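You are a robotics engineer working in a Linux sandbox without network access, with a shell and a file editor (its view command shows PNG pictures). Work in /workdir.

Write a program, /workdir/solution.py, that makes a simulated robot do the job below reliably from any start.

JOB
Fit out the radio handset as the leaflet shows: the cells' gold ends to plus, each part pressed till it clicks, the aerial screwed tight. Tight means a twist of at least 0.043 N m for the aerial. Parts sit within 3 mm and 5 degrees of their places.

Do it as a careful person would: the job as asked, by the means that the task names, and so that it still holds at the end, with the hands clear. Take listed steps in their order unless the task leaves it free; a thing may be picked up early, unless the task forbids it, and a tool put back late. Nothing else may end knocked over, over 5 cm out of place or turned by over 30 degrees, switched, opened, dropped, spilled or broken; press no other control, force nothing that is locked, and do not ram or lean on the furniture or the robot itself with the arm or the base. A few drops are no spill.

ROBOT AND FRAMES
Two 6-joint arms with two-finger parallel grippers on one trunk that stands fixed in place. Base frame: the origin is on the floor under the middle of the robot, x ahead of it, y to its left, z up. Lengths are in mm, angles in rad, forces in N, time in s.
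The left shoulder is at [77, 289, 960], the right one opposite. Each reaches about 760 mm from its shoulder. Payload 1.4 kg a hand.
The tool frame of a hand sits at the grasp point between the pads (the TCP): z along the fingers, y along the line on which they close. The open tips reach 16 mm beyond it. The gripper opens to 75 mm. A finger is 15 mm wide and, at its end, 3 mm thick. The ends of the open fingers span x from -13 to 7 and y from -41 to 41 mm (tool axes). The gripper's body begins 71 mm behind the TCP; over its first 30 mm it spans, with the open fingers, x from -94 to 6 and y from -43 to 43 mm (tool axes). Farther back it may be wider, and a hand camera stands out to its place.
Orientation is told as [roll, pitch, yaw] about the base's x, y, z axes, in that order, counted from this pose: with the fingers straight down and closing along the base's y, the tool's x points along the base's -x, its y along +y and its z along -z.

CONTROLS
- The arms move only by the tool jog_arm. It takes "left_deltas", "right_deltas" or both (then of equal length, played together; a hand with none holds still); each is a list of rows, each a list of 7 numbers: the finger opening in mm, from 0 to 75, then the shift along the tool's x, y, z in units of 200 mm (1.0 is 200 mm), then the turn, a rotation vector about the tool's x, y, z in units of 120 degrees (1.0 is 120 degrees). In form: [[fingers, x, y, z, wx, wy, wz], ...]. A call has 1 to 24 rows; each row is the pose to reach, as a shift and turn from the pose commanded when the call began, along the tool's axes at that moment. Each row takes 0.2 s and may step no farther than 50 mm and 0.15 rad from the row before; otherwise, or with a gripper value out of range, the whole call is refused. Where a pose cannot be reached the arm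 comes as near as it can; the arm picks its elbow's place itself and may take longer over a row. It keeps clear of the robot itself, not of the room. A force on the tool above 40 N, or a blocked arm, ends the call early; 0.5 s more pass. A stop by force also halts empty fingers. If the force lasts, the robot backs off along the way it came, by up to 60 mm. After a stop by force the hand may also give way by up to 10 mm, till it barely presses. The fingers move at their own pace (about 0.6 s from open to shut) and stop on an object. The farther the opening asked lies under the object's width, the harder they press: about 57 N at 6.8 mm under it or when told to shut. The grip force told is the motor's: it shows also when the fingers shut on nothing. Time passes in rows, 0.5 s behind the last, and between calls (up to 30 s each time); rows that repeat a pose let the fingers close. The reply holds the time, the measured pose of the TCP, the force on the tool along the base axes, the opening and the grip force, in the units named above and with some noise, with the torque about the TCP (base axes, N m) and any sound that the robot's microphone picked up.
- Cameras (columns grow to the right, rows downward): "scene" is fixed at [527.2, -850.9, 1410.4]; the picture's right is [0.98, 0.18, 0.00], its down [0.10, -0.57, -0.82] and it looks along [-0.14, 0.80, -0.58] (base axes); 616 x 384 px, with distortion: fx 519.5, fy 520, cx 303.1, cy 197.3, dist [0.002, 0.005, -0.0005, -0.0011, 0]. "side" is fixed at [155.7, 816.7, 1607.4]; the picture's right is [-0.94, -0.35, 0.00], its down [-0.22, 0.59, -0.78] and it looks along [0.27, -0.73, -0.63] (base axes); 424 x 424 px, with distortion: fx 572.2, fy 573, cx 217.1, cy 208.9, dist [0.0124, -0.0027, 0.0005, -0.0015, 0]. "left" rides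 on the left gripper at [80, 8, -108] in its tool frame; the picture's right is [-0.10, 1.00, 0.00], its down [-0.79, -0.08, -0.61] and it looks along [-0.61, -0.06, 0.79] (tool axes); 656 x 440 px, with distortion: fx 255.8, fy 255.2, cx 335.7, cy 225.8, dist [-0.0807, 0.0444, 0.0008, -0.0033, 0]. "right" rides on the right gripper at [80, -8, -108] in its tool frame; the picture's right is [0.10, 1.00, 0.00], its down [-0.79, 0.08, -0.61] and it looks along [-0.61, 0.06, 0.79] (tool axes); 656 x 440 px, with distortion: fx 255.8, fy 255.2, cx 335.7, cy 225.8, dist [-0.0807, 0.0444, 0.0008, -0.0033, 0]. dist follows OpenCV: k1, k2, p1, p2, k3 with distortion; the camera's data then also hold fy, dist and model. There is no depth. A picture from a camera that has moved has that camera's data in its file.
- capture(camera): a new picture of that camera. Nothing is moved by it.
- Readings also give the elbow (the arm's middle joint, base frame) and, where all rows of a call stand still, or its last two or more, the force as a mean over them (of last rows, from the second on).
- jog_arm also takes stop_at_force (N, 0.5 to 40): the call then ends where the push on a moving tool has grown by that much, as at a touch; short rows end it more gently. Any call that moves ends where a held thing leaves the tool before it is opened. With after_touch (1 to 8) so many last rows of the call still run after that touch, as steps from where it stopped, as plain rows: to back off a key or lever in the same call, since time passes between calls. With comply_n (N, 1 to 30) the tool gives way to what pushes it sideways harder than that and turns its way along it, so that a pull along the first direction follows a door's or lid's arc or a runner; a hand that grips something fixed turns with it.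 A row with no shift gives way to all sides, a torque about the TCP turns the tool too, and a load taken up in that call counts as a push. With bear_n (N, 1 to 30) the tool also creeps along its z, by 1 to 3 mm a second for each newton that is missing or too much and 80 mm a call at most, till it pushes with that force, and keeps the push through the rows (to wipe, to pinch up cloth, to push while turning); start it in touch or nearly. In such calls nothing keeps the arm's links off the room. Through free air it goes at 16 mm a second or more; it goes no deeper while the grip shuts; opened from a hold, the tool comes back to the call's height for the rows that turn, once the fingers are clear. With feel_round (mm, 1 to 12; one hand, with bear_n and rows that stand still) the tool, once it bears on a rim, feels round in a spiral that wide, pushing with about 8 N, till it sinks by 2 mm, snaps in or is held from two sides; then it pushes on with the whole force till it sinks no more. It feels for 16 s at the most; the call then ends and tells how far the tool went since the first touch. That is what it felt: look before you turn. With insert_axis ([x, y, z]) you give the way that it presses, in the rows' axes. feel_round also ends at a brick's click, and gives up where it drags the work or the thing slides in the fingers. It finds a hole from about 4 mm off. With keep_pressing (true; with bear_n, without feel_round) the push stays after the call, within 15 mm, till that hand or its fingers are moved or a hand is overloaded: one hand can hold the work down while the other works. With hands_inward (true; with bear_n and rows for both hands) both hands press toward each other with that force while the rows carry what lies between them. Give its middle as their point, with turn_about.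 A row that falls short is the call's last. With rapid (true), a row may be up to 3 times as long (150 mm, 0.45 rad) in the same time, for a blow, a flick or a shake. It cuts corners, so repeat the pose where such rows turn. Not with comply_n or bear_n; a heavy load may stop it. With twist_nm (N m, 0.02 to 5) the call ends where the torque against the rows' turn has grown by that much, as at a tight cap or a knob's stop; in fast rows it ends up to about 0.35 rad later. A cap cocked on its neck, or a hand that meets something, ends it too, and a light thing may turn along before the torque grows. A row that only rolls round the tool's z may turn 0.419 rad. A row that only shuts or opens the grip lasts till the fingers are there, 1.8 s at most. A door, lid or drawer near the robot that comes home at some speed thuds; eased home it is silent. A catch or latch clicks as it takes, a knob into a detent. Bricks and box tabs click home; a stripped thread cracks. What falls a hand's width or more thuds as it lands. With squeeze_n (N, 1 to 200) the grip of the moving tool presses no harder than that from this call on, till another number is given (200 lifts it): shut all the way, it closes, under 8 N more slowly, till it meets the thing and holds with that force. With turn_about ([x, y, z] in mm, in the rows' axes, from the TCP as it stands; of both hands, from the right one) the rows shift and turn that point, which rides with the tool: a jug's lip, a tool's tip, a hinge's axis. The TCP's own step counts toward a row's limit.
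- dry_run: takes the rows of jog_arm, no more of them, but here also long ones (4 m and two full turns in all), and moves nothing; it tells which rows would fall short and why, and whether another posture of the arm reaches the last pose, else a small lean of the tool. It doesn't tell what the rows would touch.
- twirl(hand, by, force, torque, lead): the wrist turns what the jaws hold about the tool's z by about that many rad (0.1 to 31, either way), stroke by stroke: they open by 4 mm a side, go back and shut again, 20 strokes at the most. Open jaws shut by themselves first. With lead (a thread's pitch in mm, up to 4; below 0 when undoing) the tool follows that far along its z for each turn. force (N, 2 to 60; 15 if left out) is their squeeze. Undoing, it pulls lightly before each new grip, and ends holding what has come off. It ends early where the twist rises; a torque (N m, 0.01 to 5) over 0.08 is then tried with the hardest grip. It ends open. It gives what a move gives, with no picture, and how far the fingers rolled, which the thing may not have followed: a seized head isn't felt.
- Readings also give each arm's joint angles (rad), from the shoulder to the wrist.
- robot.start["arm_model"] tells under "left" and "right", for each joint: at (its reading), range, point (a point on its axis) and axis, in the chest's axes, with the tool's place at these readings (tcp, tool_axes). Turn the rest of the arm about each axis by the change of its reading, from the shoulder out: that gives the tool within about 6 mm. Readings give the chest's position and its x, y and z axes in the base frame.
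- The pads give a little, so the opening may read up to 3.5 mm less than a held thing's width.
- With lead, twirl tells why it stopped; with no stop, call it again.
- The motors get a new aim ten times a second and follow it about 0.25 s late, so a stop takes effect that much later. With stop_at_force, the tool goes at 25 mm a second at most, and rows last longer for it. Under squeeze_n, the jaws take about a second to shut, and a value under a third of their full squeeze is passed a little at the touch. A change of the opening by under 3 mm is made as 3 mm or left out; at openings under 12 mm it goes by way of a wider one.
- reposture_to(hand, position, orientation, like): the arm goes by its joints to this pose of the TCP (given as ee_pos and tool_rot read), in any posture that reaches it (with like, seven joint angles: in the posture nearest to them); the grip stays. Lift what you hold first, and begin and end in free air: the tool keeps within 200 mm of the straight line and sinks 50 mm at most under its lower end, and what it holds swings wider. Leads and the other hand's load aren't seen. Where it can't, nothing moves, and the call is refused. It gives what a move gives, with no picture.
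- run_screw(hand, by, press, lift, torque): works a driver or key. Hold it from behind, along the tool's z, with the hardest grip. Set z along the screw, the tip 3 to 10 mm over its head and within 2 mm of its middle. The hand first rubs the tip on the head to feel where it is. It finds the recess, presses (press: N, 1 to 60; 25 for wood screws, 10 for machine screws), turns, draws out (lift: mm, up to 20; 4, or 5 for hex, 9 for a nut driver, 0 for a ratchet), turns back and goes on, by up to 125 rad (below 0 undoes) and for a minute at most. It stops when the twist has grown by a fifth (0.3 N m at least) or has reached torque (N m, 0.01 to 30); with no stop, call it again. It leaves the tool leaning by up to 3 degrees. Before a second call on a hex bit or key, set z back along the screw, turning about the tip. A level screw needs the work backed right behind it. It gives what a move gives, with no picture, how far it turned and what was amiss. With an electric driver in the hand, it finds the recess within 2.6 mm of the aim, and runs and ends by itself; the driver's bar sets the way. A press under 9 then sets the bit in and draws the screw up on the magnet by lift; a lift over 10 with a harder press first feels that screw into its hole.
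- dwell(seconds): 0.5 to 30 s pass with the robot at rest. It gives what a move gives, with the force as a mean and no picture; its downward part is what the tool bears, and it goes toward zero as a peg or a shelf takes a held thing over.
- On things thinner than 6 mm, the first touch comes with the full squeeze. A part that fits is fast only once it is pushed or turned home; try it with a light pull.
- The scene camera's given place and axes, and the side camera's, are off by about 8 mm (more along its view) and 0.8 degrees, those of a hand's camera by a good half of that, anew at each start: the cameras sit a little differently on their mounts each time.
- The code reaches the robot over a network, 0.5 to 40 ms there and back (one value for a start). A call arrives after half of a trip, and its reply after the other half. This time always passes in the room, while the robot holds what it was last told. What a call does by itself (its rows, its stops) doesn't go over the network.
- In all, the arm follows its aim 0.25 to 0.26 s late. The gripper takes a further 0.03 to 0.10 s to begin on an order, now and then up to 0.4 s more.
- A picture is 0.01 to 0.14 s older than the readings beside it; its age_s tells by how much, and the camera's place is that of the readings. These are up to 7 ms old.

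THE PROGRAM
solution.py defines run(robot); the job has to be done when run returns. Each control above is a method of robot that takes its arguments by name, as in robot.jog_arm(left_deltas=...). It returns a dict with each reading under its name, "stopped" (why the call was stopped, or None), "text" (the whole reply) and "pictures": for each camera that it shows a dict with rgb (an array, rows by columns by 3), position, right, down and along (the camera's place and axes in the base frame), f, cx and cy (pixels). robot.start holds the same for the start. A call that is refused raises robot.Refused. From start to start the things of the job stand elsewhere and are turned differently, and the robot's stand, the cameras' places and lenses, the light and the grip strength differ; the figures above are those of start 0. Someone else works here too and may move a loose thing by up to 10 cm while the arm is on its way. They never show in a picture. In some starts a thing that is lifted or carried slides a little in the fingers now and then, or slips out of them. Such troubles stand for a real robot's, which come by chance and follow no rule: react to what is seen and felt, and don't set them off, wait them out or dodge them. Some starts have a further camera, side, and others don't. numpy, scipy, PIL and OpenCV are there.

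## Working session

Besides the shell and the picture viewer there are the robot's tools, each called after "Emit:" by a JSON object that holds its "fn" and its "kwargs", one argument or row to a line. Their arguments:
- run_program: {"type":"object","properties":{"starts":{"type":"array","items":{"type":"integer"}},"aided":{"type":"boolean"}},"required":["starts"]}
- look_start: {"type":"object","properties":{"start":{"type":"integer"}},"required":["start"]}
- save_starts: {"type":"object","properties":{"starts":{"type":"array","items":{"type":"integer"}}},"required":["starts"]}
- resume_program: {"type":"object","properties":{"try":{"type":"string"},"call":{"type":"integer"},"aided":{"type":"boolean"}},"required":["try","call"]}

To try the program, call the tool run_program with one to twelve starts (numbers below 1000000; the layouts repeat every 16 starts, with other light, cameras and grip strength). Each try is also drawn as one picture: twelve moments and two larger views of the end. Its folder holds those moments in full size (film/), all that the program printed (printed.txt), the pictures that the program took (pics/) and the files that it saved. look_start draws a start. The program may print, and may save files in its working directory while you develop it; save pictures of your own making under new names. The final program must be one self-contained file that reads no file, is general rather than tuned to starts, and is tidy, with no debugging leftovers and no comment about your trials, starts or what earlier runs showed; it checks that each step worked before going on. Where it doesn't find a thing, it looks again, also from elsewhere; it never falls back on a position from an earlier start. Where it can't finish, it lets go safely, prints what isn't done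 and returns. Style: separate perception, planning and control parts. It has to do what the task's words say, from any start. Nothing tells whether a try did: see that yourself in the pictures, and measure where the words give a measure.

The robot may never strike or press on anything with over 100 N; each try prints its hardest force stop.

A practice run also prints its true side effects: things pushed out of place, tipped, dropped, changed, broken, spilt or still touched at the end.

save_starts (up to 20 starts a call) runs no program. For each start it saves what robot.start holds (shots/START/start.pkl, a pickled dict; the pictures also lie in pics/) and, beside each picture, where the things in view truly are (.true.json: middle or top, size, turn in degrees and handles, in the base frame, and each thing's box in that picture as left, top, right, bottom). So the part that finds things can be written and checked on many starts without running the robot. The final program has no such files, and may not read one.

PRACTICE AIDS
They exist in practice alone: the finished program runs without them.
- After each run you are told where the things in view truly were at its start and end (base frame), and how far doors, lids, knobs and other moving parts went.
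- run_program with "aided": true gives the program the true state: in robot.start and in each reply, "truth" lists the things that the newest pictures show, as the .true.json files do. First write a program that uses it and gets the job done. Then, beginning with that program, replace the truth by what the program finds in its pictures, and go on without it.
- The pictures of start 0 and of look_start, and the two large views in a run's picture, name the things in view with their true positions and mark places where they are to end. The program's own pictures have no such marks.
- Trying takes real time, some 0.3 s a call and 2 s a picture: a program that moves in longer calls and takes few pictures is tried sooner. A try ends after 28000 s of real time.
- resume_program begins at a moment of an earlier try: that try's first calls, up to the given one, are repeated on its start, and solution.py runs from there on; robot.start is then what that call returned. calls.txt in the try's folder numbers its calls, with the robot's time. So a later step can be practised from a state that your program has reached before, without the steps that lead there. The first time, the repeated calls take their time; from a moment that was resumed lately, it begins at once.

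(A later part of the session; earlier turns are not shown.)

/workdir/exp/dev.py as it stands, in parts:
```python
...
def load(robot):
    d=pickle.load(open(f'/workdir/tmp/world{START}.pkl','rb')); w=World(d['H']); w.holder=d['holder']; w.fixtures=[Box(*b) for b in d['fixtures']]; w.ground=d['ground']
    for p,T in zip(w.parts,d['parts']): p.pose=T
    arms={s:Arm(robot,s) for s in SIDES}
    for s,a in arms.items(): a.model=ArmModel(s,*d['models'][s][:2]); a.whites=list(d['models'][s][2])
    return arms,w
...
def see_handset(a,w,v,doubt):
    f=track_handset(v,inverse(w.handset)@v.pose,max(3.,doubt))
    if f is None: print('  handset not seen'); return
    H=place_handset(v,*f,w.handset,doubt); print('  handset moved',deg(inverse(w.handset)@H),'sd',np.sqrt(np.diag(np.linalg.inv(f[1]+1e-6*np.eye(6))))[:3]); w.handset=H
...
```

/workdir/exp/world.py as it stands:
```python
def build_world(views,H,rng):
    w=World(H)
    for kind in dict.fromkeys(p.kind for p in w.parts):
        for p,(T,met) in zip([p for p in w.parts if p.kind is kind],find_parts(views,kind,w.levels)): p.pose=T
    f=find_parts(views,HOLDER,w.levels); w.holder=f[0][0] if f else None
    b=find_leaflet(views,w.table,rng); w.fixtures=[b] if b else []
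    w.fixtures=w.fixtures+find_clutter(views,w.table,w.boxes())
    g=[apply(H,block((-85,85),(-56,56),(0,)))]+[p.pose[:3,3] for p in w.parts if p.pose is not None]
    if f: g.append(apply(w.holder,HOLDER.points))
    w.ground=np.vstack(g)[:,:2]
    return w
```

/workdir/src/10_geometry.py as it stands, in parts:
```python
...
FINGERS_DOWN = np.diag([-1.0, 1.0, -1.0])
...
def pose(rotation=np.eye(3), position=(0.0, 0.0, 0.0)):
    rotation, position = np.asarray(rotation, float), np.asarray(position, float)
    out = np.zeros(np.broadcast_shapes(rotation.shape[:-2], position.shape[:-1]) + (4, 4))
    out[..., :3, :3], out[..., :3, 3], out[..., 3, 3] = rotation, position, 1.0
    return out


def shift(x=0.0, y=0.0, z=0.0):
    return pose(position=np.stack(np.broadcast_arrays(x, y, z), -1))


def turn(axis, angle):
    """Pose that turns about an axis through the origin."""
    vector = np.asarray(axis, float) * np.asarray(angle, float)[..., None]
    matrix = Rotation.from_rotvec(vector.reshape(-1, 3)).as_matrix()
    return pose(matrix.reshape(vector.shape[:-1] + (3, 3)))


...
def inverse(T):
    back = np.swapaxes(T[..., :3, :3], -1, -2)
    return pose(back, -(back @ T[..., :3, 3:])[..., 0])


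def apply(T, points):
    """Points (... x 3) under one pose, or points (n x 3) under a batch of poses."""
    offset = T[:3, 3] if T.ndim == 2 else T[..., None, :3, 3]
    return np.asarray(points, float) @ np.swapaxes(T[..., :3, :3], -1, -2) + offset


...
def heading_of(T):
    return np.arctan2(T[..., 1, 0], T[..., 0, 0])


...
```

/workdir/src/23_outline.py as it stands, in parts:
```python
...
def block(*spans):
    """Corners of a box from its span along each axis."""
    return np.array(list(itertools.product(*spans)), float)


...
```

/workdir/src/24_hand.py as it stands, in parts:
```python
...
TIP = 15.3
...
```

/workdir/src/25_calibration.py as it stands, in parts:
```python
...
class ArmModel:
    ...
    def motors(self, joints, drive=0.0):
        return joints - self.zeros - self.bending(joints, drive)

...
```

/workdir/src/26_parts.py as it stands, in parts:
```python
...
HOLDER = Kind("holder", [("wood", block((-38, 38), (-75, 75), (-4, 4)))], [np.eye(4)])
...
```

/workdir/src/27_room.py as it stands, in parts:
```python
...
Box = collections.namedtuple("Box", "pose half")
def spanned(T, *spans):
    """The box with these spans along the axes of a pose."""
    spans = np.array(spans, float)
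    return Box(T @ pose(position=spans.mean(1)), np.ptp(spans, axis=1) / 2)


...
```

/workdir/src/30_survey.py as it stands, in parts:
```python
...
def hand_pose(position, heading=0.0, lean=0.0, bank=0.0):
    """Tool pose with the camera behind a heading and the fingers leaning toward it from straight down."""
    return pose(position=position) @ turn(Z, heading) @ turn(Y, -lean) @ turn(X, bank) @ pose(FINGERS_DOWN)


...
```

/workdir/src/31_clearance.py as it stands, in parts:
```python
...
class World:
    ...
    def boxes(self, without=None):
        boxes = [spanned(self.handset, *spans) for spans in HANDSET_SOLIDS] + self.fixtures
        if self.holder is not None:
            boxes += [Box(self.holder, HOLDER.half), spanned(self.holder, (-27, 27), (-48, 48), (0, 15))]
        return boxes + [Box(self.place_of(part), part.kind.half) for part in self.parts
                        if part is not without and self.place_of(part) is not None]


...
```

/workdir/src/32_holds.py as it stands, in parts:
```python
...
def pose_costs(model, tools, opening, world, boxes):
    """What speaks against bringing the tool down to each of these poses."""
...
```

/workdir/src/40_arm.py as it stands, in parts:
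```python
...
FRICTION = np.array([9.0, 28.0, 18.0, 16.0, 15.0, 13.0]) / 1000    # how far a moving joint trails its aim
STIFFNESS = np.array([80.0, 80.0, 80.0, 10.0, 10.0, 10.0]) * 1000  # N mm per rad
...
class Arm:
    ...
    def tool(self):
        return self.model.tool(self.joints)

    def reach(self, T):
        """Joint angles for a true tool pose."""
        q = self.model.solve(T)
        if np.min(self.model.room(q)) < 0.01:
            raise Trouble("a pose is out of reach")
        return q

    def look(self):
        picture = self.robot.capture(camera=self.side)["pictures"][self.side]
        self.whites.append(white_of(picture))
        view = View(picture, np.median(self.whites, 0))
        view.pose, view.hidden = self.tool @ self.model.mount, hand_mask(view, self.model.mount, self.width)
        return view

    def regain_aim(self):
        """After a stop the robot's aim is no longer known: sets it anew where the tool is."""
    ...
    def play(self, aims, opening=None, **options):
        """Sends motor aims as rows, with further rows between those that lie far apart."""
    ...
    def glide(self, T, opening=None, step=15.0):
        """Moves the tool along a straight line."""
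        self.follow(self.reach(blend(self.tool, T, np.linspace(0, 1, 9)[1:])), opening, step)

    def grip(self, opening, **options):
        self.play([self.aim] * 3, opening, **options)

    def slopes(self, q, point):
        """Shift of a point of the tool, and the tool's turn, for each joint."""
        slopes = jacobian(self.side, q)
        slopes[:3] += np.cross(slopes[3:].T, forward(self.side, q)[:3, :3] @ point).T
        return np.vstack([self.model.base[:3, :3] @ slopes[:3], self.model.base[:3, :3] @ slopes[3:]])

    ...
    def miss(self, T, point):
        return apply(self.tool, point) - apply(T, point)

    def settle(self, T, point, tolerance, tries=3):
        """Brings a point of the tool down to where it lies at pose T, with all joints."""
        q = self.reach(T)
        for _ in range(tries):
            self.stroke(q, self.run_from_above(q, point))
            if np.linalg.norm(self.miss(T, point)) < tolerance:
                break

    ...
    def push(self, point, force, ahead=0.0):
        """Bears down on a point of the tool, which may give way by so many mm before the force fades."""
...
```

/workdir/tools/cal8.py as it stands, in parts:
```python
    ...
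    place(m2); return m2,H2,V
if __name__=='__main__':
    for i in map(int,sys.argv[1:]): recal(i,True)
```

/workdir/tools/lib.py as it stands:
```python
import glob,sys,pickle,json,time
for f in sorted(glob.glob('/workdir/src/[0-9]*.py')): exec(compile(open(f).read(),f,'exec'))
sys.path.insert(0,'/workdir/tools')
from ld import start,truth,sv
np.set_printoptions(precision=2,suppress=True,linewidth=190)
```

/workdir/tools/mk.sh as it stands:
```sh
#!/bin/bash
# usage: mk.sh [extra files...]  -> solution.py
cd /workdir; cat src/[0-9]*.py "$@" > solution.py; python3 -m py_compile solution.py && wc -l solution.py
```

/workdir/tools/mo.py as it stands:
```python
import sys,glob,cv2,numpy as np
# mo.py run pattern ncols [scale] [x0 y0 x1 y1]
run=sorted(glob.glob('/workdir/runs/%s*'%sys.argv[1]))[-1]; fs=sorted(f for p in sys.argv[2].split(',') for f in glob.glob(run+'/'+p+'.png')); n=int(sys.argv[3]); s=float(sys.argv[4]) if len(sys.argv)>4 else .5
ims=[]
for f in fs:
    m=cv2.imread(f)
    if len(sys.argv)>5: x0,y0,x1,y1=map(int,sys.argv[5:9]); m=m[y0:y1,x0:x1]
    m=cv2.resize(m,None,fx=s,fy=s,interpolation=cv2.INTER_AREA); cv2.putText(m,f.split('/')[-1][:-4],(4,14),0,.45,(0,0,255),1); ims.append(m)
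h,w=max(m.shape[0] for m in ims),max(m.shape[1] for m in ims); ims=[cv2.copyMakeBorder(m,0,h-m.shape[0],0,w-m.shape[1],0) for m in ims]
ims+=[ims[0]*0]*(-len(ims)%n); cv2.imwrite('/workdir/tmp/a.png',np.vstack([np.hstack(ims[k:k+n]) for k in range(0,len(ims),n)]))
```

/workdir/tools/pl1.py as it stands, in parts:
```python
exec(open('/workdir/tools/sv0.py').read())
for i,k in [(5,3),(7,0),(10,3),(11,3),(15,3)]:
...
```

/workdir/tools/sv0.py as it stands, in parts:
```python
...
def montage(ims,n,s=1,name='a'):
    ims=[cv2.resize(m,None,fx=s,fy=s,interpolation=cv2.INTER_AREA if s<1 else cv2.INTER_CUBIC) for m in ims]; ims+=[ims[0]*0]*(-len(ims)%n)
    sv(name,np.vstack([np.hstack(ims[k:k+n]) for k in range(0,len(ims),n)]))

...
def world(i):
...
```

Emit:
{"fn": "resume_program", "kwargs": {
  "try": "024_start12",
  "call": 35,
  "aided": true
}}

```text
start 12: the program ran to its end; ended at 212 s after 15 calls; force stops 0; side effects: hs aerial is still touched; picture: runs/025_start12/film.png
truly, at the start (base frame, mm): radio handset middle [345.0, 84.0, 767.0], turned -147.0 degrees; green cell middle [466.0, -96.0, 747.0], turned 112.0 degrees; green cell middle [300.0, -202.0, 747.0], turned -60.0 degrees; cell cover middle [521.0, 26.0, 752.0], turned -53.0 degrees; crystal middle [551.0, 187.0, 744.0], turned -166.0 degrees; red stick knob middle [538.0, 143.0, 750.0], turned 30.0 degrees; blue stick knob middle [620.0, 81.0, 750.0], turned 153.0 degrees; aerial middle [293.0, -89.0, 798.0], turned -137.0 degrees; cell holder middle [257.0, -51.0, 750.0], turned -137.0 degrees; black two-by-two sloped brick middle [180.0, -216.0, 752.0], turned 52.0 degrees; red two-by-two sloped brick middle [233.0, -269.0, 752.0], turned -135.0 degrees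; leaflet middle [614.0, -150.0, 873.0], turned -137.0 degrees
truly, at the end (base frame, mm): radio handset middle [349.0, 78.0, 768.0], turned -146.0 degrees; green cell middle [466.0, -96.0, 747.0], turned 112.0 degrees; green cell middle [300.0, -202.0, 747.0], turned -60.0 degrees; cell cover middle [521.0, 26.0, 752.0], turned -53.0 degrees; crystal middle [551.0, 187.0, 744.0], turned -166.0 degrees; red stick knob middle [538.0, 143.0, 750.0], turned 30.0 degrees; blue stick knob middle [620.0, 81.0, 750.0], turned 153.0 degrees; aerial middle [372.0, 44.0, 827.0], turned -38.0 degrees; cell holder middle [256.0, -49.0, 750.0], turned -137.0 degrees; leaflet middle [614.0, -150.0, 873.0], turned -137.0 degrees; black two-by-two sloped brick middle [180.0, -216.0, 752.0], turned 52.0 degrees; red two-by-two sloped brick middle [233.0, -269.0, 752.0], turned -135.0 degrees; leaflet middle [201.0, -568.0, 873.0], turned -135.0 degrees
0 24s {'stopped': 'the arm has no room for the strokes', 'fingers rolled': 0.367, 'strokes': 3} [-4.36 40.57 37.7 ] 14.2
   T radio handset [346.0, 83.0, 767.0] -147.0 0 [740.0, 794.0] {}
   T aerial [368.0, 49.0, 827.0] 48.0 0 [777.0, 878.0] {}
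t_grip_force: 0.0
right_joint angles: [-0.07, -0.311, 0.0, 1.698, 1.176, 1.578, 0.002]
right_elbow: [-1.0, -296.0, 1211.0]
chest position: [-0.0, -0.1, 960.0]
chest axes: [[1.0, 0.0, 0.0], [0.0, 1.0, 0.0], [0.0, 0.0, 1.0]]
fingers rolled: 0.367
strokes: 3
stopped: the arm has no room for the strokes
1 40s {'stopped': 'the arm has no room for the strokes', 'fingers rolled': 0.052, 'strokes': 3} [-8.28 47.09 40.31] 37.6
   T radio handset [344.0, 85.0, 772.0] -147.0 6 [739.0, 804.0] {}
   T aerial [363.0, 57.0, 836.0] 18.0 6 [785.0, 887.0] {}
2 19s {'stopped': 'the grip shut on nothing', 'fingers rolled': 0.0, 'strokes': 0} [-8.44 43.59 36.76] 14.1
   T radio handset [347.0, 81.0, 767.0] -147.0 0 [740.0, 794.0] {}
   T aerial [369.0, 48.0, 827.0] 17.0 0 [777.0, 877.0] {}
3 15s {'stopped': 'the grip shut on nothing', 'fingers rolled': 0.0, 'strokes': 0} [-17.27  45.01  39.34] 4.0
   T radio handset [347.0, 81.0, 767.0] -147.0 0 [740.0, 795.0] {}
   T aerial [369.0, 47.0, 827.0] 9.0 0 [777.0, 878.0] {}
4 22s {'stopped': 'the arm has no room for the strokes', 'fingers rolled': 0.052, 'strokes': 3} [-21.07  47.4   38.17] 3.8
   T radio handset [348.0, 80.0, 767.0] -146.0 0 [740.0, 795.0] {}
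   T aerial [370.0, 46.0, 827.0] -15.0 0 [777.0, 877.0] {}
5 23s {'stopped': 'the arm has no room for the strokes', 'fingers rolled': 0.052, 'strokes': 3} [-23.05  49.77  38.74] 3.6
   T radio handset [349.0, 78.0, 768.0] -146.0 1 [740.0, 795.0] {}
   T aerial [372.0, 44.0, 827.0] -38.0 1 [777.0, 878.0] {}
```

```bash
cd /workdir && cat > exp/e5.py <<'EOF'
def wind(a,point,angle,press,steps=12,**opt):
    c=apply(a.tool,point); Ts=pose(position=c)@turn(Z,np.linspace(0,angle,steps+1))@pose(position=-c)@a.tool
    q=a.reach(Ts); drive=np.tanh(np.diff(q,axis=0)/0.001)
    aims=a.model.motors(q[1:],drive)+0.85*FRICTION*drive-press*np.array([a.slopes(x,point)[2] for x in q[1:]])/STIFFNESS
    a.play([*aims,aims[-1]],**opt)
def arc(a,w,part,lean,z=24.):
    hs=np.radians(np.arange(-180,180,10)); S=w.handset@shift(0,40,0)
    Ts=pose(position=S[:3,3])@hand_pose((0,0,z),hs,lean)@shift(-.6,0,-TIP+ (4 if lean>0.1 else 0))
    c=pose_costs(a.model,Ts,24,w,w.boxes(part)); return hs,Ts,c
def run(robot):
    arms,w=load(robot); w.handset,G,side,aim,drive=pickle.load(open('/workdir/tmp/st024.pkl','rb')); a=arms[side]; a.aim,a.drive,a.aim_known,a.opening=aim,drive,True,0
    part=w.parts[6]; foot=apply(G,(0,0,-50.)); tip=np.array([.6,0,TIP])
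    hs,Ts,c=arc(a,w,part,0,62); print(np.degrees(hs[c<100]),'now',np.degrees(heading_of(a.tool@pose(FINGERS_DOWN))))
    def tq(): return a.reply[side+'_wrist_torque'][2]
    def tr():
        for t in robot.capture(camera='scene')['truth']:
            if t['name'] in('aerial','radio handset'): print('   ',t['name'][:3],t['centre'],t['yaw'],t['tilt'],end='')
        print()
    wind(a,foot,-.7,4); print(apply(inverse(w.handset)@a.tool,foot),a.force,tq()); tr()
    for k in range(12):
        a.push(tip,0); a.grip(26)
        h0=hs[c<100]; mid=np.angle(np.exp(1j*h0).sum()); 
        T=pose(position=(w.handset@shift(0,40,0))[:3,3])@hand_pose((0,0,61.5),mid+.8,0)@shift(-.6,0,-TIP)
        c0=apply(a.tool,tip); a.glide(shift(z=6)@a.tool); wind(a,tip,np.angle(np.exp(1j*(heading_of(T)-heading_of(a.tool)))),0)
        see_handset(a,w,a.look(),3) if k%3==0 else None
        T=pose(position=(w.handset@shift(0,40,0))[:3,3])@hand_pose((0,0,61.-min(k*.3,3)),mid+.8,0)@shift(-.6,0,-TIP)
        a.settle(T,tip,1.5); m=a.miss(T,tip); a.grip(0,squeeze_n=20); out=[]
        for j in range(4):
            wind(a,tip,-.4,4,4); out.append(tq())
        print(k,m,'w',a.width,apply(inverse(w.handset)@a.tool,tip),a.force,out,a.reply.get('heard',''),end=''); tr()
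EOF
tools/mk.sh exp/dev.py exp/e5.py
```

```text
1528 solution.py
```

Emit:
{"fn": "resume_program", "kwargs": {
  "try": "024_start12",
  "call": 35,
  "aided": true
}}

```text
start 12: the program ran to its end; ended at 327 s after 153 calls; force stops 0; side effects: hs aerial is still touched; picture: runs/026_start12/film.png
truly, at the start (base frame, mm): radio handset middle [345.0, 84.0, 767.0], turned -147.0 degrees; green cell middle [466.0, -96.0, 747.0], turned 112.0 degrees; green cell middle [300.0, -202.0, 747.0], turned -60.0 degrees; cell cover middle [521.0, 26.0, 752.0], turned -53.0 degrees; crystal middle [551.0, 187.0, 744.0], turned -166.0 degrees; red stick knob middle [538.0, 143.0, 750.0], turned 30.0 degrees; blue stick knob middle [620.0, 81.0, 750.0], turned 153.0 degrees; aerial middle [293.0, -89.0, 798.0], turned -137.0 degrees; cell holder middle [257.0, -51.0, 750.0], turned -137.0 degrees; black two-by-two sloped brick middle [180.0, -216.0, 752.0], turned 52.0 degrees; red two-by-two sloped brick middle [233.0, -269.0, 752.0], turned -135.0 degrees; leaflet middle [614.0, -150.0, 873.0], turned -137.0 degrees
truly, at the end (base frame, mm): radio handset middle [345.0, 85.0, 767.0], turned -146.0 degrees; green cell middle [466.0, -96.0, 747.0], turned 112.0 degrees; green cell middle [300.0, -202.0, 747.0], turned -60.0 degrees; cell cover middle [521.0, 26.0, 752.0], turned -53.0 degrees; crystal middle [551.0, 187.0, 744.0], turned -166.0 degrees; red stick knob middle [538.0, 143.0, 750.0], turned 30.0 degrees; blue stick knob middle [620.0, 81.0, 750.0], turned 153.0 degrees; aerial middle [367.0, 51.0, 825.0], turned 95.0 degrees; cell holder middle [256.0, -49.0, 750.0], turned -137.0 degrees; leaflet middle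 [614.0, -150.0, 873.0], turned -137.0 degrees; black two-by-two sloped brick middle [127.0, -163.0, 752.0], turned 49.0 degrees; black two-by-two sloped brick middle [180.0, -216.0, 752.0], turned 52.0 degrees; grey two-by-four building plate middle [170.0, -332.0, 745.0], turned -127.0 degrees; leaflet middle [201.0, -568.0, 873.0], turned -135.0 degrees
60.  -50.  -40.  -30.  -20.  -10.    0.   10.   20.   30.   40.   50.   60.   70.   80.] now -115.51099680029692
[ 0.21 39.41 36.28] [ 1.2 -2.1  4.1] 0.08
    rad [345.0, 84.0, 767.0] -147.0 0    aer [367.0, 50.0, 828.0] 54.0 0
  handset moved [-0.56 -0.03  1.49 -0.06 -0.01  0.08] sd [0.75 0.72 0.3 ]
0 [-0.88 -0.43 -0.96] w 13.9 [ 0.39 40.29 59.58] [ 2.3 -2.2  3.5] [0.06, 0.08, 0.07, 0.06]     rad [345.0, 84.0, 767.0] -147.0 0    aer [367.0, 50.0, 827.0] -35.0 0
1 [-0.82 -0.35 -0.7 ] w 13.9 [ 0.71 40.4  59.72] [ 3.7 -3.2  3.8] [0.05, 0.04, 0.08, 0.06]     rad [345.0, 84.0, 767.0] -147.0 0    aer [367.0, 50.0, 827.0] -125.0 0
2 [-1.08 -0.21  0.08] w 13.9 [ 0.88 39.86 60.11] [ 3.  -2.6  4.6] [0.04, 0.07, 0.04, 0.06]     rad [345.0, 84.0, 767.0] -147.0 0    aer [367.0, 50.0, 827.0] 145.0 0
  handset moved [ 0.31 -0.13 -0.21  0.11 -0.14  0.02] sd [0.79 0.74 0.33]
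3 [-0.   -0.32  0.93] w 13.9 [ 0.96 40.13 59.75] [ 2.  -2.5  3.8] [0.06, 0.11, 0.07, 0.08]     rad [345.0, 84.0, 767.0] -147.0 0    aer [367.0, 50.0, 827.0] 56.0 0
4 [-0.26  0.58  0.45] w 13.9 [ 0.22 40.57 58.65] [ 2.2 -2.7  4.6] [0.06, 0.04, 0.04, 0.06]     rad [345.0, 84.0, 767.0] -147.0 0    aer [367.0, 51.0, 826.0] -34.0 0
5 [ 0.16  0.2  -0.25] w 13.9 [ 0.56 41.04 57.44] [ 3.5 -2.2  4.2] [0.06, 0.04, 0.02, 0.06]     rad [345.0, 84.0, 767.0] -147.0 0    aer [367.0, 51.0, 826.0] -124.0 0
  handset moved [-0.53 -0.5  -0.13 -0.07  0.13  0.22] sd [0.74 0.71 0.31]
6 [-0.01  0.38 -0.59] w 13.9 [ 1.14 40.92 58.22] [ 4.  -2.7  4.2] [0.06, 0.05, 0.04, 0.08]     rad [345.0, 84.0, 767.0] -146.0 0    aer [367.0, 51.0, 826.0] 146.0 0
7 [0.85 0.13 0.16] w 13.9 [ 1.21 41.59 57.79] [ 2.6 -3.7  4.8] [0.08, 0.04, 0.03, 0.07]     rad [345.0, 84.0, 767.0] -146.0 0    aer [367.0, 51.0, 826.0] 56.0 0
8 [0.45 0.32 0.02] w 13.9 [ 0.65 40.42 56.82] [ 4.  -2.6  4.3] [0.04, 0.06, 0.05, 0.07]     rad [345.0, 85.0, 767.0] -146.0 0    aer [367.0, 51.0, 826.0] -34.0 0
  handset moved [-0.53 -0.41  0.25  0.07 -0.01  0.18] sd [0.76 0.71 0.33]
9 [-0.4  -1.38 -0.08] w 13.9 [ 1.22 40.39 57.18] [ 3.2 -2.7  4.1] [0.04, 0.07, 0.08, 0.04]     rad [345.0, 85.0, 767.0] -146.0 0    aer [367.0, 51.0, 825.0] -124.0 0
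10 [-0.32 -0.37 -0.32] w 13.9 [ 0.86 40.81 57.33] [ 2.7 -1.7  3.1] [0.04, 0.06, 0.06, 0.06]     rad [345.0, 85.0, 767.0] -146.0 0    aer [367.0, 51.0, 825.0] 147.0 0
11 [-0.31 -0.45 -0.51] w 13.9 [ 0.6  40.5  55.11] [ 3.4 -3.1  3.7] [0.03, 0.14, 0.16, 0.15]     rad [345.0, 85.0, 767.0] -146.0 0    aer [367.0, 51.0, 825.0] 95.0 0
```

```bash
cd /workdir && tail -16 runs/026_start12/calls.txt | cut -c1-100; python3 - <<'EOF'
import re
s=open('/workdir/exp/e5.py').read()
head=s[:s.index('def run(robot)')]
open('/workdir/exp/e6.py','w').write(head+'''
def run(robot):
    arms,w=load(robot); w.handset,G,side,aim,drive=pickle.load(open('/workdir/tmp/st024.pkl','rb')); a=arms[side]; a.opening=0
    part=w.parts[6]; tip=np.array([.6,0,TIP]); a.regain_aim()
    def tq(): return np.mean([a.reply[side+'_wrist_torque'][2]])
    def tr():
        for t in robot.capture(camera='scene')['truth']:
            if t['name'] in('aerial','radio handset'): print('   ',t['name'][:3],t['centre'],t['yaw'],t['tilt'],end='')
        print()
    for k,sq in enumerate((8,14,20,30,45,200)):
        a.grip(26,squeeze_n=200)
        T=pose(position=(w.handset@shift(0,40,0))[:3,3])@hand_pose((0,0,58),-.2,0)@shift(-.6,0,-TIP)
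        a.glide(shift(z=6)@a.tool); wind(a,tip,np.angle(np.exp(1j*(heading_of(T)-heading_of(a.tool)))),0)
        see_handset(a,w,a.look(),3)
        T=pose(position=(w.handset@shift(0,40,0))[:3,3])@hand_pose((0,0,57.5),-.2,0)@shift(-.6,0,-TIP)
        a.settle(T,tip,1.5); m=a.miss(T,tip); a.grip(0,squeeze_n=sq); a.grip(0); out=[]; h0=heading_of(a.tool)
        for j in range(6):
            wind(a,tip,-.12,8,4); out.append((tq(),round(np.degrees(heading_of(a.tool)-h0)),a.reply.get('heard','')))
        print(sq,m,'w',a.width,a.reply[side+'_grip_force'],a.force,out,end=''); tr()
''')
EOF
tools/mk.sh exp/dev.py exp/e6.py
```

```text
173 302.8 s jog_arm
174 304.3 s jog_arm
175 305.8 s jog_arm
176 305.8 s capture
177 307.1 s jog_arm
178 308.4 s jog_arm
179 309.9 s jog_arm
180 315.2 s jog_arm
181 315.9 s jog_arm
182 318.4 s jog_arm
183 320.3 s jog_arm
184 322.1 s jog_arm
185 324.1 s jog_arm
186 325.6 s jog_arm
187 327.1 s jog_arm
188 327.1 s capture
1526 solution.py
```

Emit:
{"fn": "resume_program", "kwargs": {
  "try": "026_start12",
  "call": 188,
  "aided": true
}}

```text
start 12: the program ran to its end; ended at 453 s after 87 calls; force stops 0; side effects: hs aerial is still touched; picture: runs/027_start12/film.png
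truly, at the start (base frame, mm): radio handset middle [345.0, 84.0, 767.0], turned -147.0 degrees; green cell middle [466.0, -96.0, 747.0], turned 112.0 degrees; green cell middle [300.0, -202.0, 747.0], turned -60.0 degrees; cell cover middle [521.0, 26.0, 752.0], turned -53.0 degrees; crystal middle [551.0, 187.0, 744.0], turned -166.0 degrees; red stick knob middle [538.0, 143.0, 750.0], turned 30.0 degrees; blue stick knob middle [620.0, 81.0, 750.0], turned 153.0 degrees; aerial middle [293.0, -89.0, 798.0], turned -137.0 degrees; cell holder middle [257.0, -51.0, 750.0], turned -137.0 degrees; black two-by-two sloped brick middle [180.0, -216.0, 752.0], turned 52.0 degrees; red two-by-two sloped brick middle [233.0, -269.0, 752.0], turned -135.0 degrees; leaflet middle [614.0, -150.0, 873.0], turned -137.0 degrees
truly, at the end (base frame, mm): radio handset middle [345.0, 85.0, 767.0], turned -146.0 degrees; green cell middle [466.0, -96.0, 747.0], turned 112.0 degrees; green cell middle [300.0, -202.0, 747.0], turned -60.0 degrees; cell cover middle [521.0, 26.0, 752.0], turned -53.0 degrees; crystal middle [551.0, 187.0, 744.0], turned -166.0 degrees; red stick knob middle [538.0, 143.0, 750.0], turned 30.0 degrees; blue stick knob middle [620.0, 81.0, 750.0], turned 153.0 degrees; aerial middle [368.0, 52.0, 825.0], turned 95.0 degrees; cell holder middle [256.0, -49.0, 750.0], turned -137.0 degrees; leaflet middle [614.0, -150.0, 873.0], turned -137.0 degrees; black two-by-two sloped brick middle [127.0, -163.0, 752.0], turned 49.0 degrees; black two-by-two sloped brick middle [180.0, -216.0, 752.0], turned 52.0 degrees; grey two-by-four building plate middle [170.0, -332.0, 745.0], turned -127.0 degrees; leaflet middle [201.0, -568.0, 873.0], turned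 -135.0 degrees
  handset moved [-1.31 -0.85  1.2   0.04 -0.05  0.51] sd [0.44 0.73 0.26]
8 [-0.73  0.49 -0.13] w 14.2 6.6 [ 3.1 -2.3  8.3] [(np.float64(0.13), -6, ''), (np.float64(0.12), -12, ''), (np.float64(0.15), -18, ''), (np.float64(0.1), -24, ''), (np.float64(0.13), -30, ''), (np.float64(0.18), -37, '')]    rad [345.0, 85.0, 767.0] -146.0 0    aer [367.0, 52.0, 825.0] 96.0 0
  handset moved [-0.18 -0.36  0.14 -0.03 -0.02  0.18] sd [0.45 0.83 0.3 ]
14 [-0.43 -0.34  0.73] w 13.9 14.7 [ 1.9 -1.7  8.3] [(np.float64(0.11), -6, ''), (np.float64(0.11), -12, ''), (np.float64(0.15), -18, ''), (np.float64(0.2), -24, ''), (np.float64(0.16), -30, ''), (np.float64(0.16), -36, '')]    rad [345.0, 85.0, 767.0] -146.0 0    aer [367.0, 52.0, 825.0] 96.0 0
  handset moved [ 0.1   0.04 -0.02  0.   -0.01 -0.01] sd [0.43 0.74 0.26]
20 [-0.94 -0.62 -0.16] w 13.9 15.5 [ 3.8 -1.9  9.2] [(np.float64(0.15), -6, ''), (np.float64(0.17), -12, ''), (np.float64(0.15), -18, ''), (np.float64(0.18), -24, ''), (np.float64(0.13), -30, ''), (np.float64(0.19), -36, '')]    rad [345.0, 85.0, 767.0] -146.0 0    aer [367.0, 52.0, 825.0] 96.0 0
  handset moved [-0.1   0.09 -0.41  0.04  0.04  0.09] sd [0.45 0.83 0.3 ]
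30 [ 0.14  0.16 -0.69] w 13.5 30.9 [0.1 1.3 6. ] [(np.float64(0.15), -6, ''), (np.float64(0.24), -12, ''), (np.float64(0.24), -17, ''), (np.float64(0.16), -23, ''), (np.float64(0.25), -28, ''), (np.float64(0.25), -33, '')]    rad [345.0, 85.0, 767.0] -146.0 0    aer [368.0, 52.0, 825.0] 96.0 0
  handset moved [-0.15 -0.28  0.14 -0.03 -0.    0.07] sd [0.46 0.82 0.32]
45 [-0.34 -0.28 -0.3 ] w 13.3 44.9 [ 3.3 -2.7  8.4] [(np.float64(0.16), -6, ''), (np.float64(0.28), -11, ''), (np.float64(0.29), -16, ''), (np.float64(0.19), -21, ''), (np.float64(0.26), -27, ''), (np.float64(0.3), -32, '')]    rad [345.0, 85.0, 767.0] -146.0 0    aer [368.0, 52.0, 825.0] 96.0 0
  handset moved [ 0.2   0.14  0.09 -0.01  0.06 -0.  ] sd [0.45 0.83 0.3 ]
200 [-0.47 -1.12  0.05] w 13.5 53.4 [ 3.7 -3.2  9.7] [(np.float64(0.21), -5, ''), (np.float64(0.29), -10, ''), (np.float64(0.3), -15, ''), (np.float64(0.25), -20, ''), (np.float64(0.26), -26, ''), (np.float64(0.31), -31, '')]    rad [345.0, 85.0, 767.0] -146.0 0    aer [368.0, 52.0, 825.0] 95.0 0
```

```bash
cd /workdir && cat tools/layouts.py tools/ld.py tools/pl1.py; cat > tools/top.py <<'EOF'
exec(open('/workdir/tools/sv0.py').read())
def top(w,title='',s=.5,extra=()):
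    im=np.full((int(750*s),int(1000*s),3),245,np.uint8)
    def px(p): p=np.atleast_2d(p); return np.int32(np.c_[(450-p[:,1])*s,(800-p[:,0])*s])
    for sd in (1,-1):
        for r in (550,650): cv2.circle(im,tuple(px([60,300*sd])[0].tolist()),int(r*s),(200,200,200),1)
    def poly(b,c,f=False):
        h=cv2.convexHull(px(apply(b.pose,block(*[(-x,x) for x in b.half])))); cv2.fillConvexPoly(im,h,c) if f else cv2.polylines(im,[h],True,c,1)
    for b in w.fixtures: poly(b,(0,0,0))
    if w.holder is not None: poly(Box(w.holder,HOLDER.half),(200,160,90),True)
    poly(spanned(w.handset,(-85,85),(-56,56),(0,30)),(150,160,180),True)
    for p,c in zip(w.parts,[(0,130,0),(0,130,0),(0,0,0),(255,130,0),(255,0,0),(0,0,255),(90,0,90)]):
        if p.pose is not None: poly(Box(p.pose,p.kind.half),c,True)
        poly(Box(w.handset@p.seat,p.kind.half),c)
    for T in extra: cv2.circle(im,tuple(px(T[:3,3])[0].tolist()),2,(255,0,255),-1)
    cv2.putText(im,str(title),(5,20),0,.7,(0,0,0),2); return im
if __name__=='__main__': montage([top(world(i)[0],i,.45) for i in range(16)],4)
EOF
python3 tools/top.py
```

```text
import sys; sys.path.insert(0,'/workdir/tools')
from ld import *
W=400;H=330
M=np.full((4*H,4*W,3),255,np.uint8)
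for i in range(16):
    im=np.full((H*2,W*2,3),255,np.uint8)
    f=lambda p:(int((380-p[1])*1.0),int((740-p[0])*1.0))
    for t in truth(i):
        if 'size' not in t: print(i,t); continue
        c=np.array(t['centre']);s=t['size'];a=np.radians(t['yaw'])
        if 'brick' in t['name']: col=(150,150,150)
        else: col={'radio handset':(0,0,0),'green cell':(0,160,0),'cell cover':(60,60,60),'crystal':(255,140,0),'red stick knob':(255,0,0),'blue stick knob':(0,0,255),'aerial':(200,0,200),'cell holder':(160,110,40)}.get(t['name'],(0,200,200))
        if t['name']=='crystal': s=[16,24]
        R=np.array([[np.cos(a),-np.sin(a)],[np.sin(a),np.cos(a)]])
        pts=[f(c[:2]+R@np.array([u*s[0]/2,v*s[1]/2])) for u,v in [(1,1),(1,-1),(-1,-1),(-1,1)]]
        cv2.polylines(im,[np.array(pts)],True,col,2)
        if t['name']=='radio handset':
            cv2.circle(im,f(c[:2]+R@[62,-8]),10,(0,0,255),2);cv2.circle(im,f(c[:2]+R@[-62,-8]),10,(255,0,0),2);cv2.circle(im,f(c[:2]+R@[0,41.5]),5,(200,0,200),2)
    for y in (300,-300): cv2.circle(im,f((60,y)),500,(200,200,200),1)
    cv2.putText(im,str(i),(10,40),0,1.2,(0,0,0),2)
    cv2.rectangle(im,(0,0),(W*2-1,H*2-1),(0,0,0),1)
    M[(i//4)*H:(i//4+1)*H,(i%4)*W:(i%4+1)*W]=cv2.resize(im,(W,H),interpolation=cv2.INTER_AREA)
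sv('b',M)
import pickle, json, numpy as np, cv2, glob
def start(i): return pickle.load(open(f'/workdir/shots/{i}/start.pkl','rb'))
def truth(i):
    out={}
    for f in sorted(glob.glob(f'/workdir/shots/{i}/pics/*.true.json')):
        for t in json.load(open(f))['things']:
            out[(t['name'],tuple(t['centre']))]=t
    return list(out.values())
def sv(name,rgb,s=1):
    if s!=1: rgb=cv2.resize(rgb,None,fx=s,fy=s,interpolation=cv2.INTER_CUBIC)
    cv2.imwrite('/workdir/tmp/'+name+'.png',rgb[...,::-1])
exec(open('/workdir/tools/sv0.py').read())
for i,k in [(5,3),(7,0),(10,3),(11,3),(15,3)]:
    w,M=world(i); p=w.parts[k]
    for q in w.parts[:k]: q.seated=True
    r=Route(M,w,p); print(i,p.name,'H',w.handset[:3,3],np.degrees(heading_of(w.handset)),'seat',{s:(r.seat_cost[s]<999).sum() for s in SIDES},'relays',len(r.relays[0]),(r.relays[1]<999).sum())
    for b in w.fixtures: print('     ',(b.pose[:3,3]-w.table*Z).round(),b.half.round())
```

View /workdir/tmp/a.png

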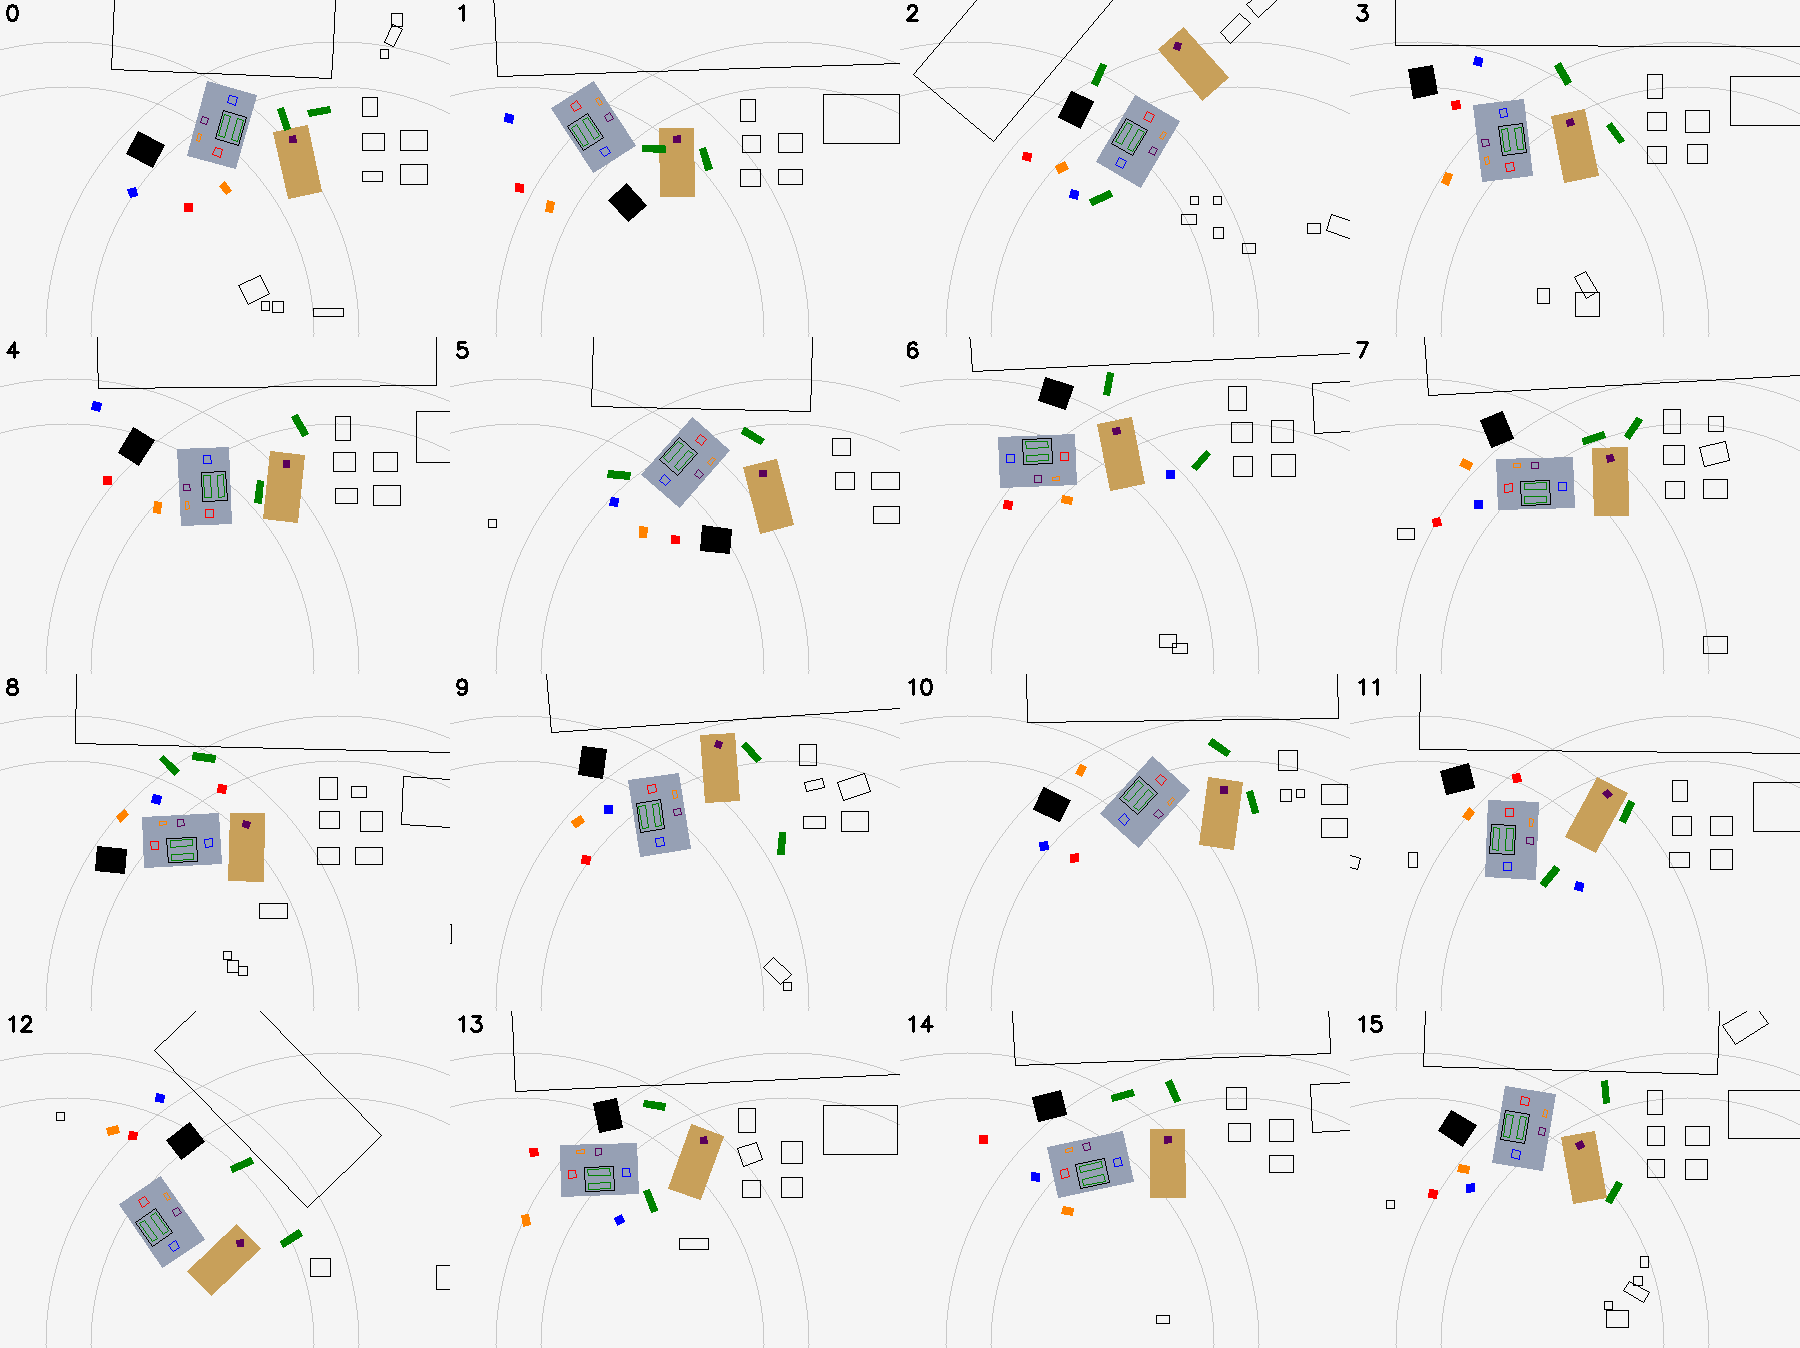

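```bash
cd /workdir && ls runs/021_start0/*.png runs/022_start0/*.png | xargs -n1 basename | tr '\n' ' '; python3 tools/mo.py 021 'd0*' 4 0.55 250 100 1100 700; cp tmp/a.png tmp/b.png; python3 tools/mo.py 022 'd0*' 6 0.5 400 150 1000 650
```

```text
d001_pre.png d002_lift.png d003_high.png d004_low.png d005_pressed.png d006_after.png film.png d001_pre.png d002_lift.png d003_high.png d004_low.png d005_pressed.png d006_after.png d007_pre.png d008_lift.png d009_high.png d010_low.png d011_pressed.png d012_after.png d013_pre.png d014_lift.png d015_high.png d016_low.png d017_pressed.png d018_after.png film.png 
```

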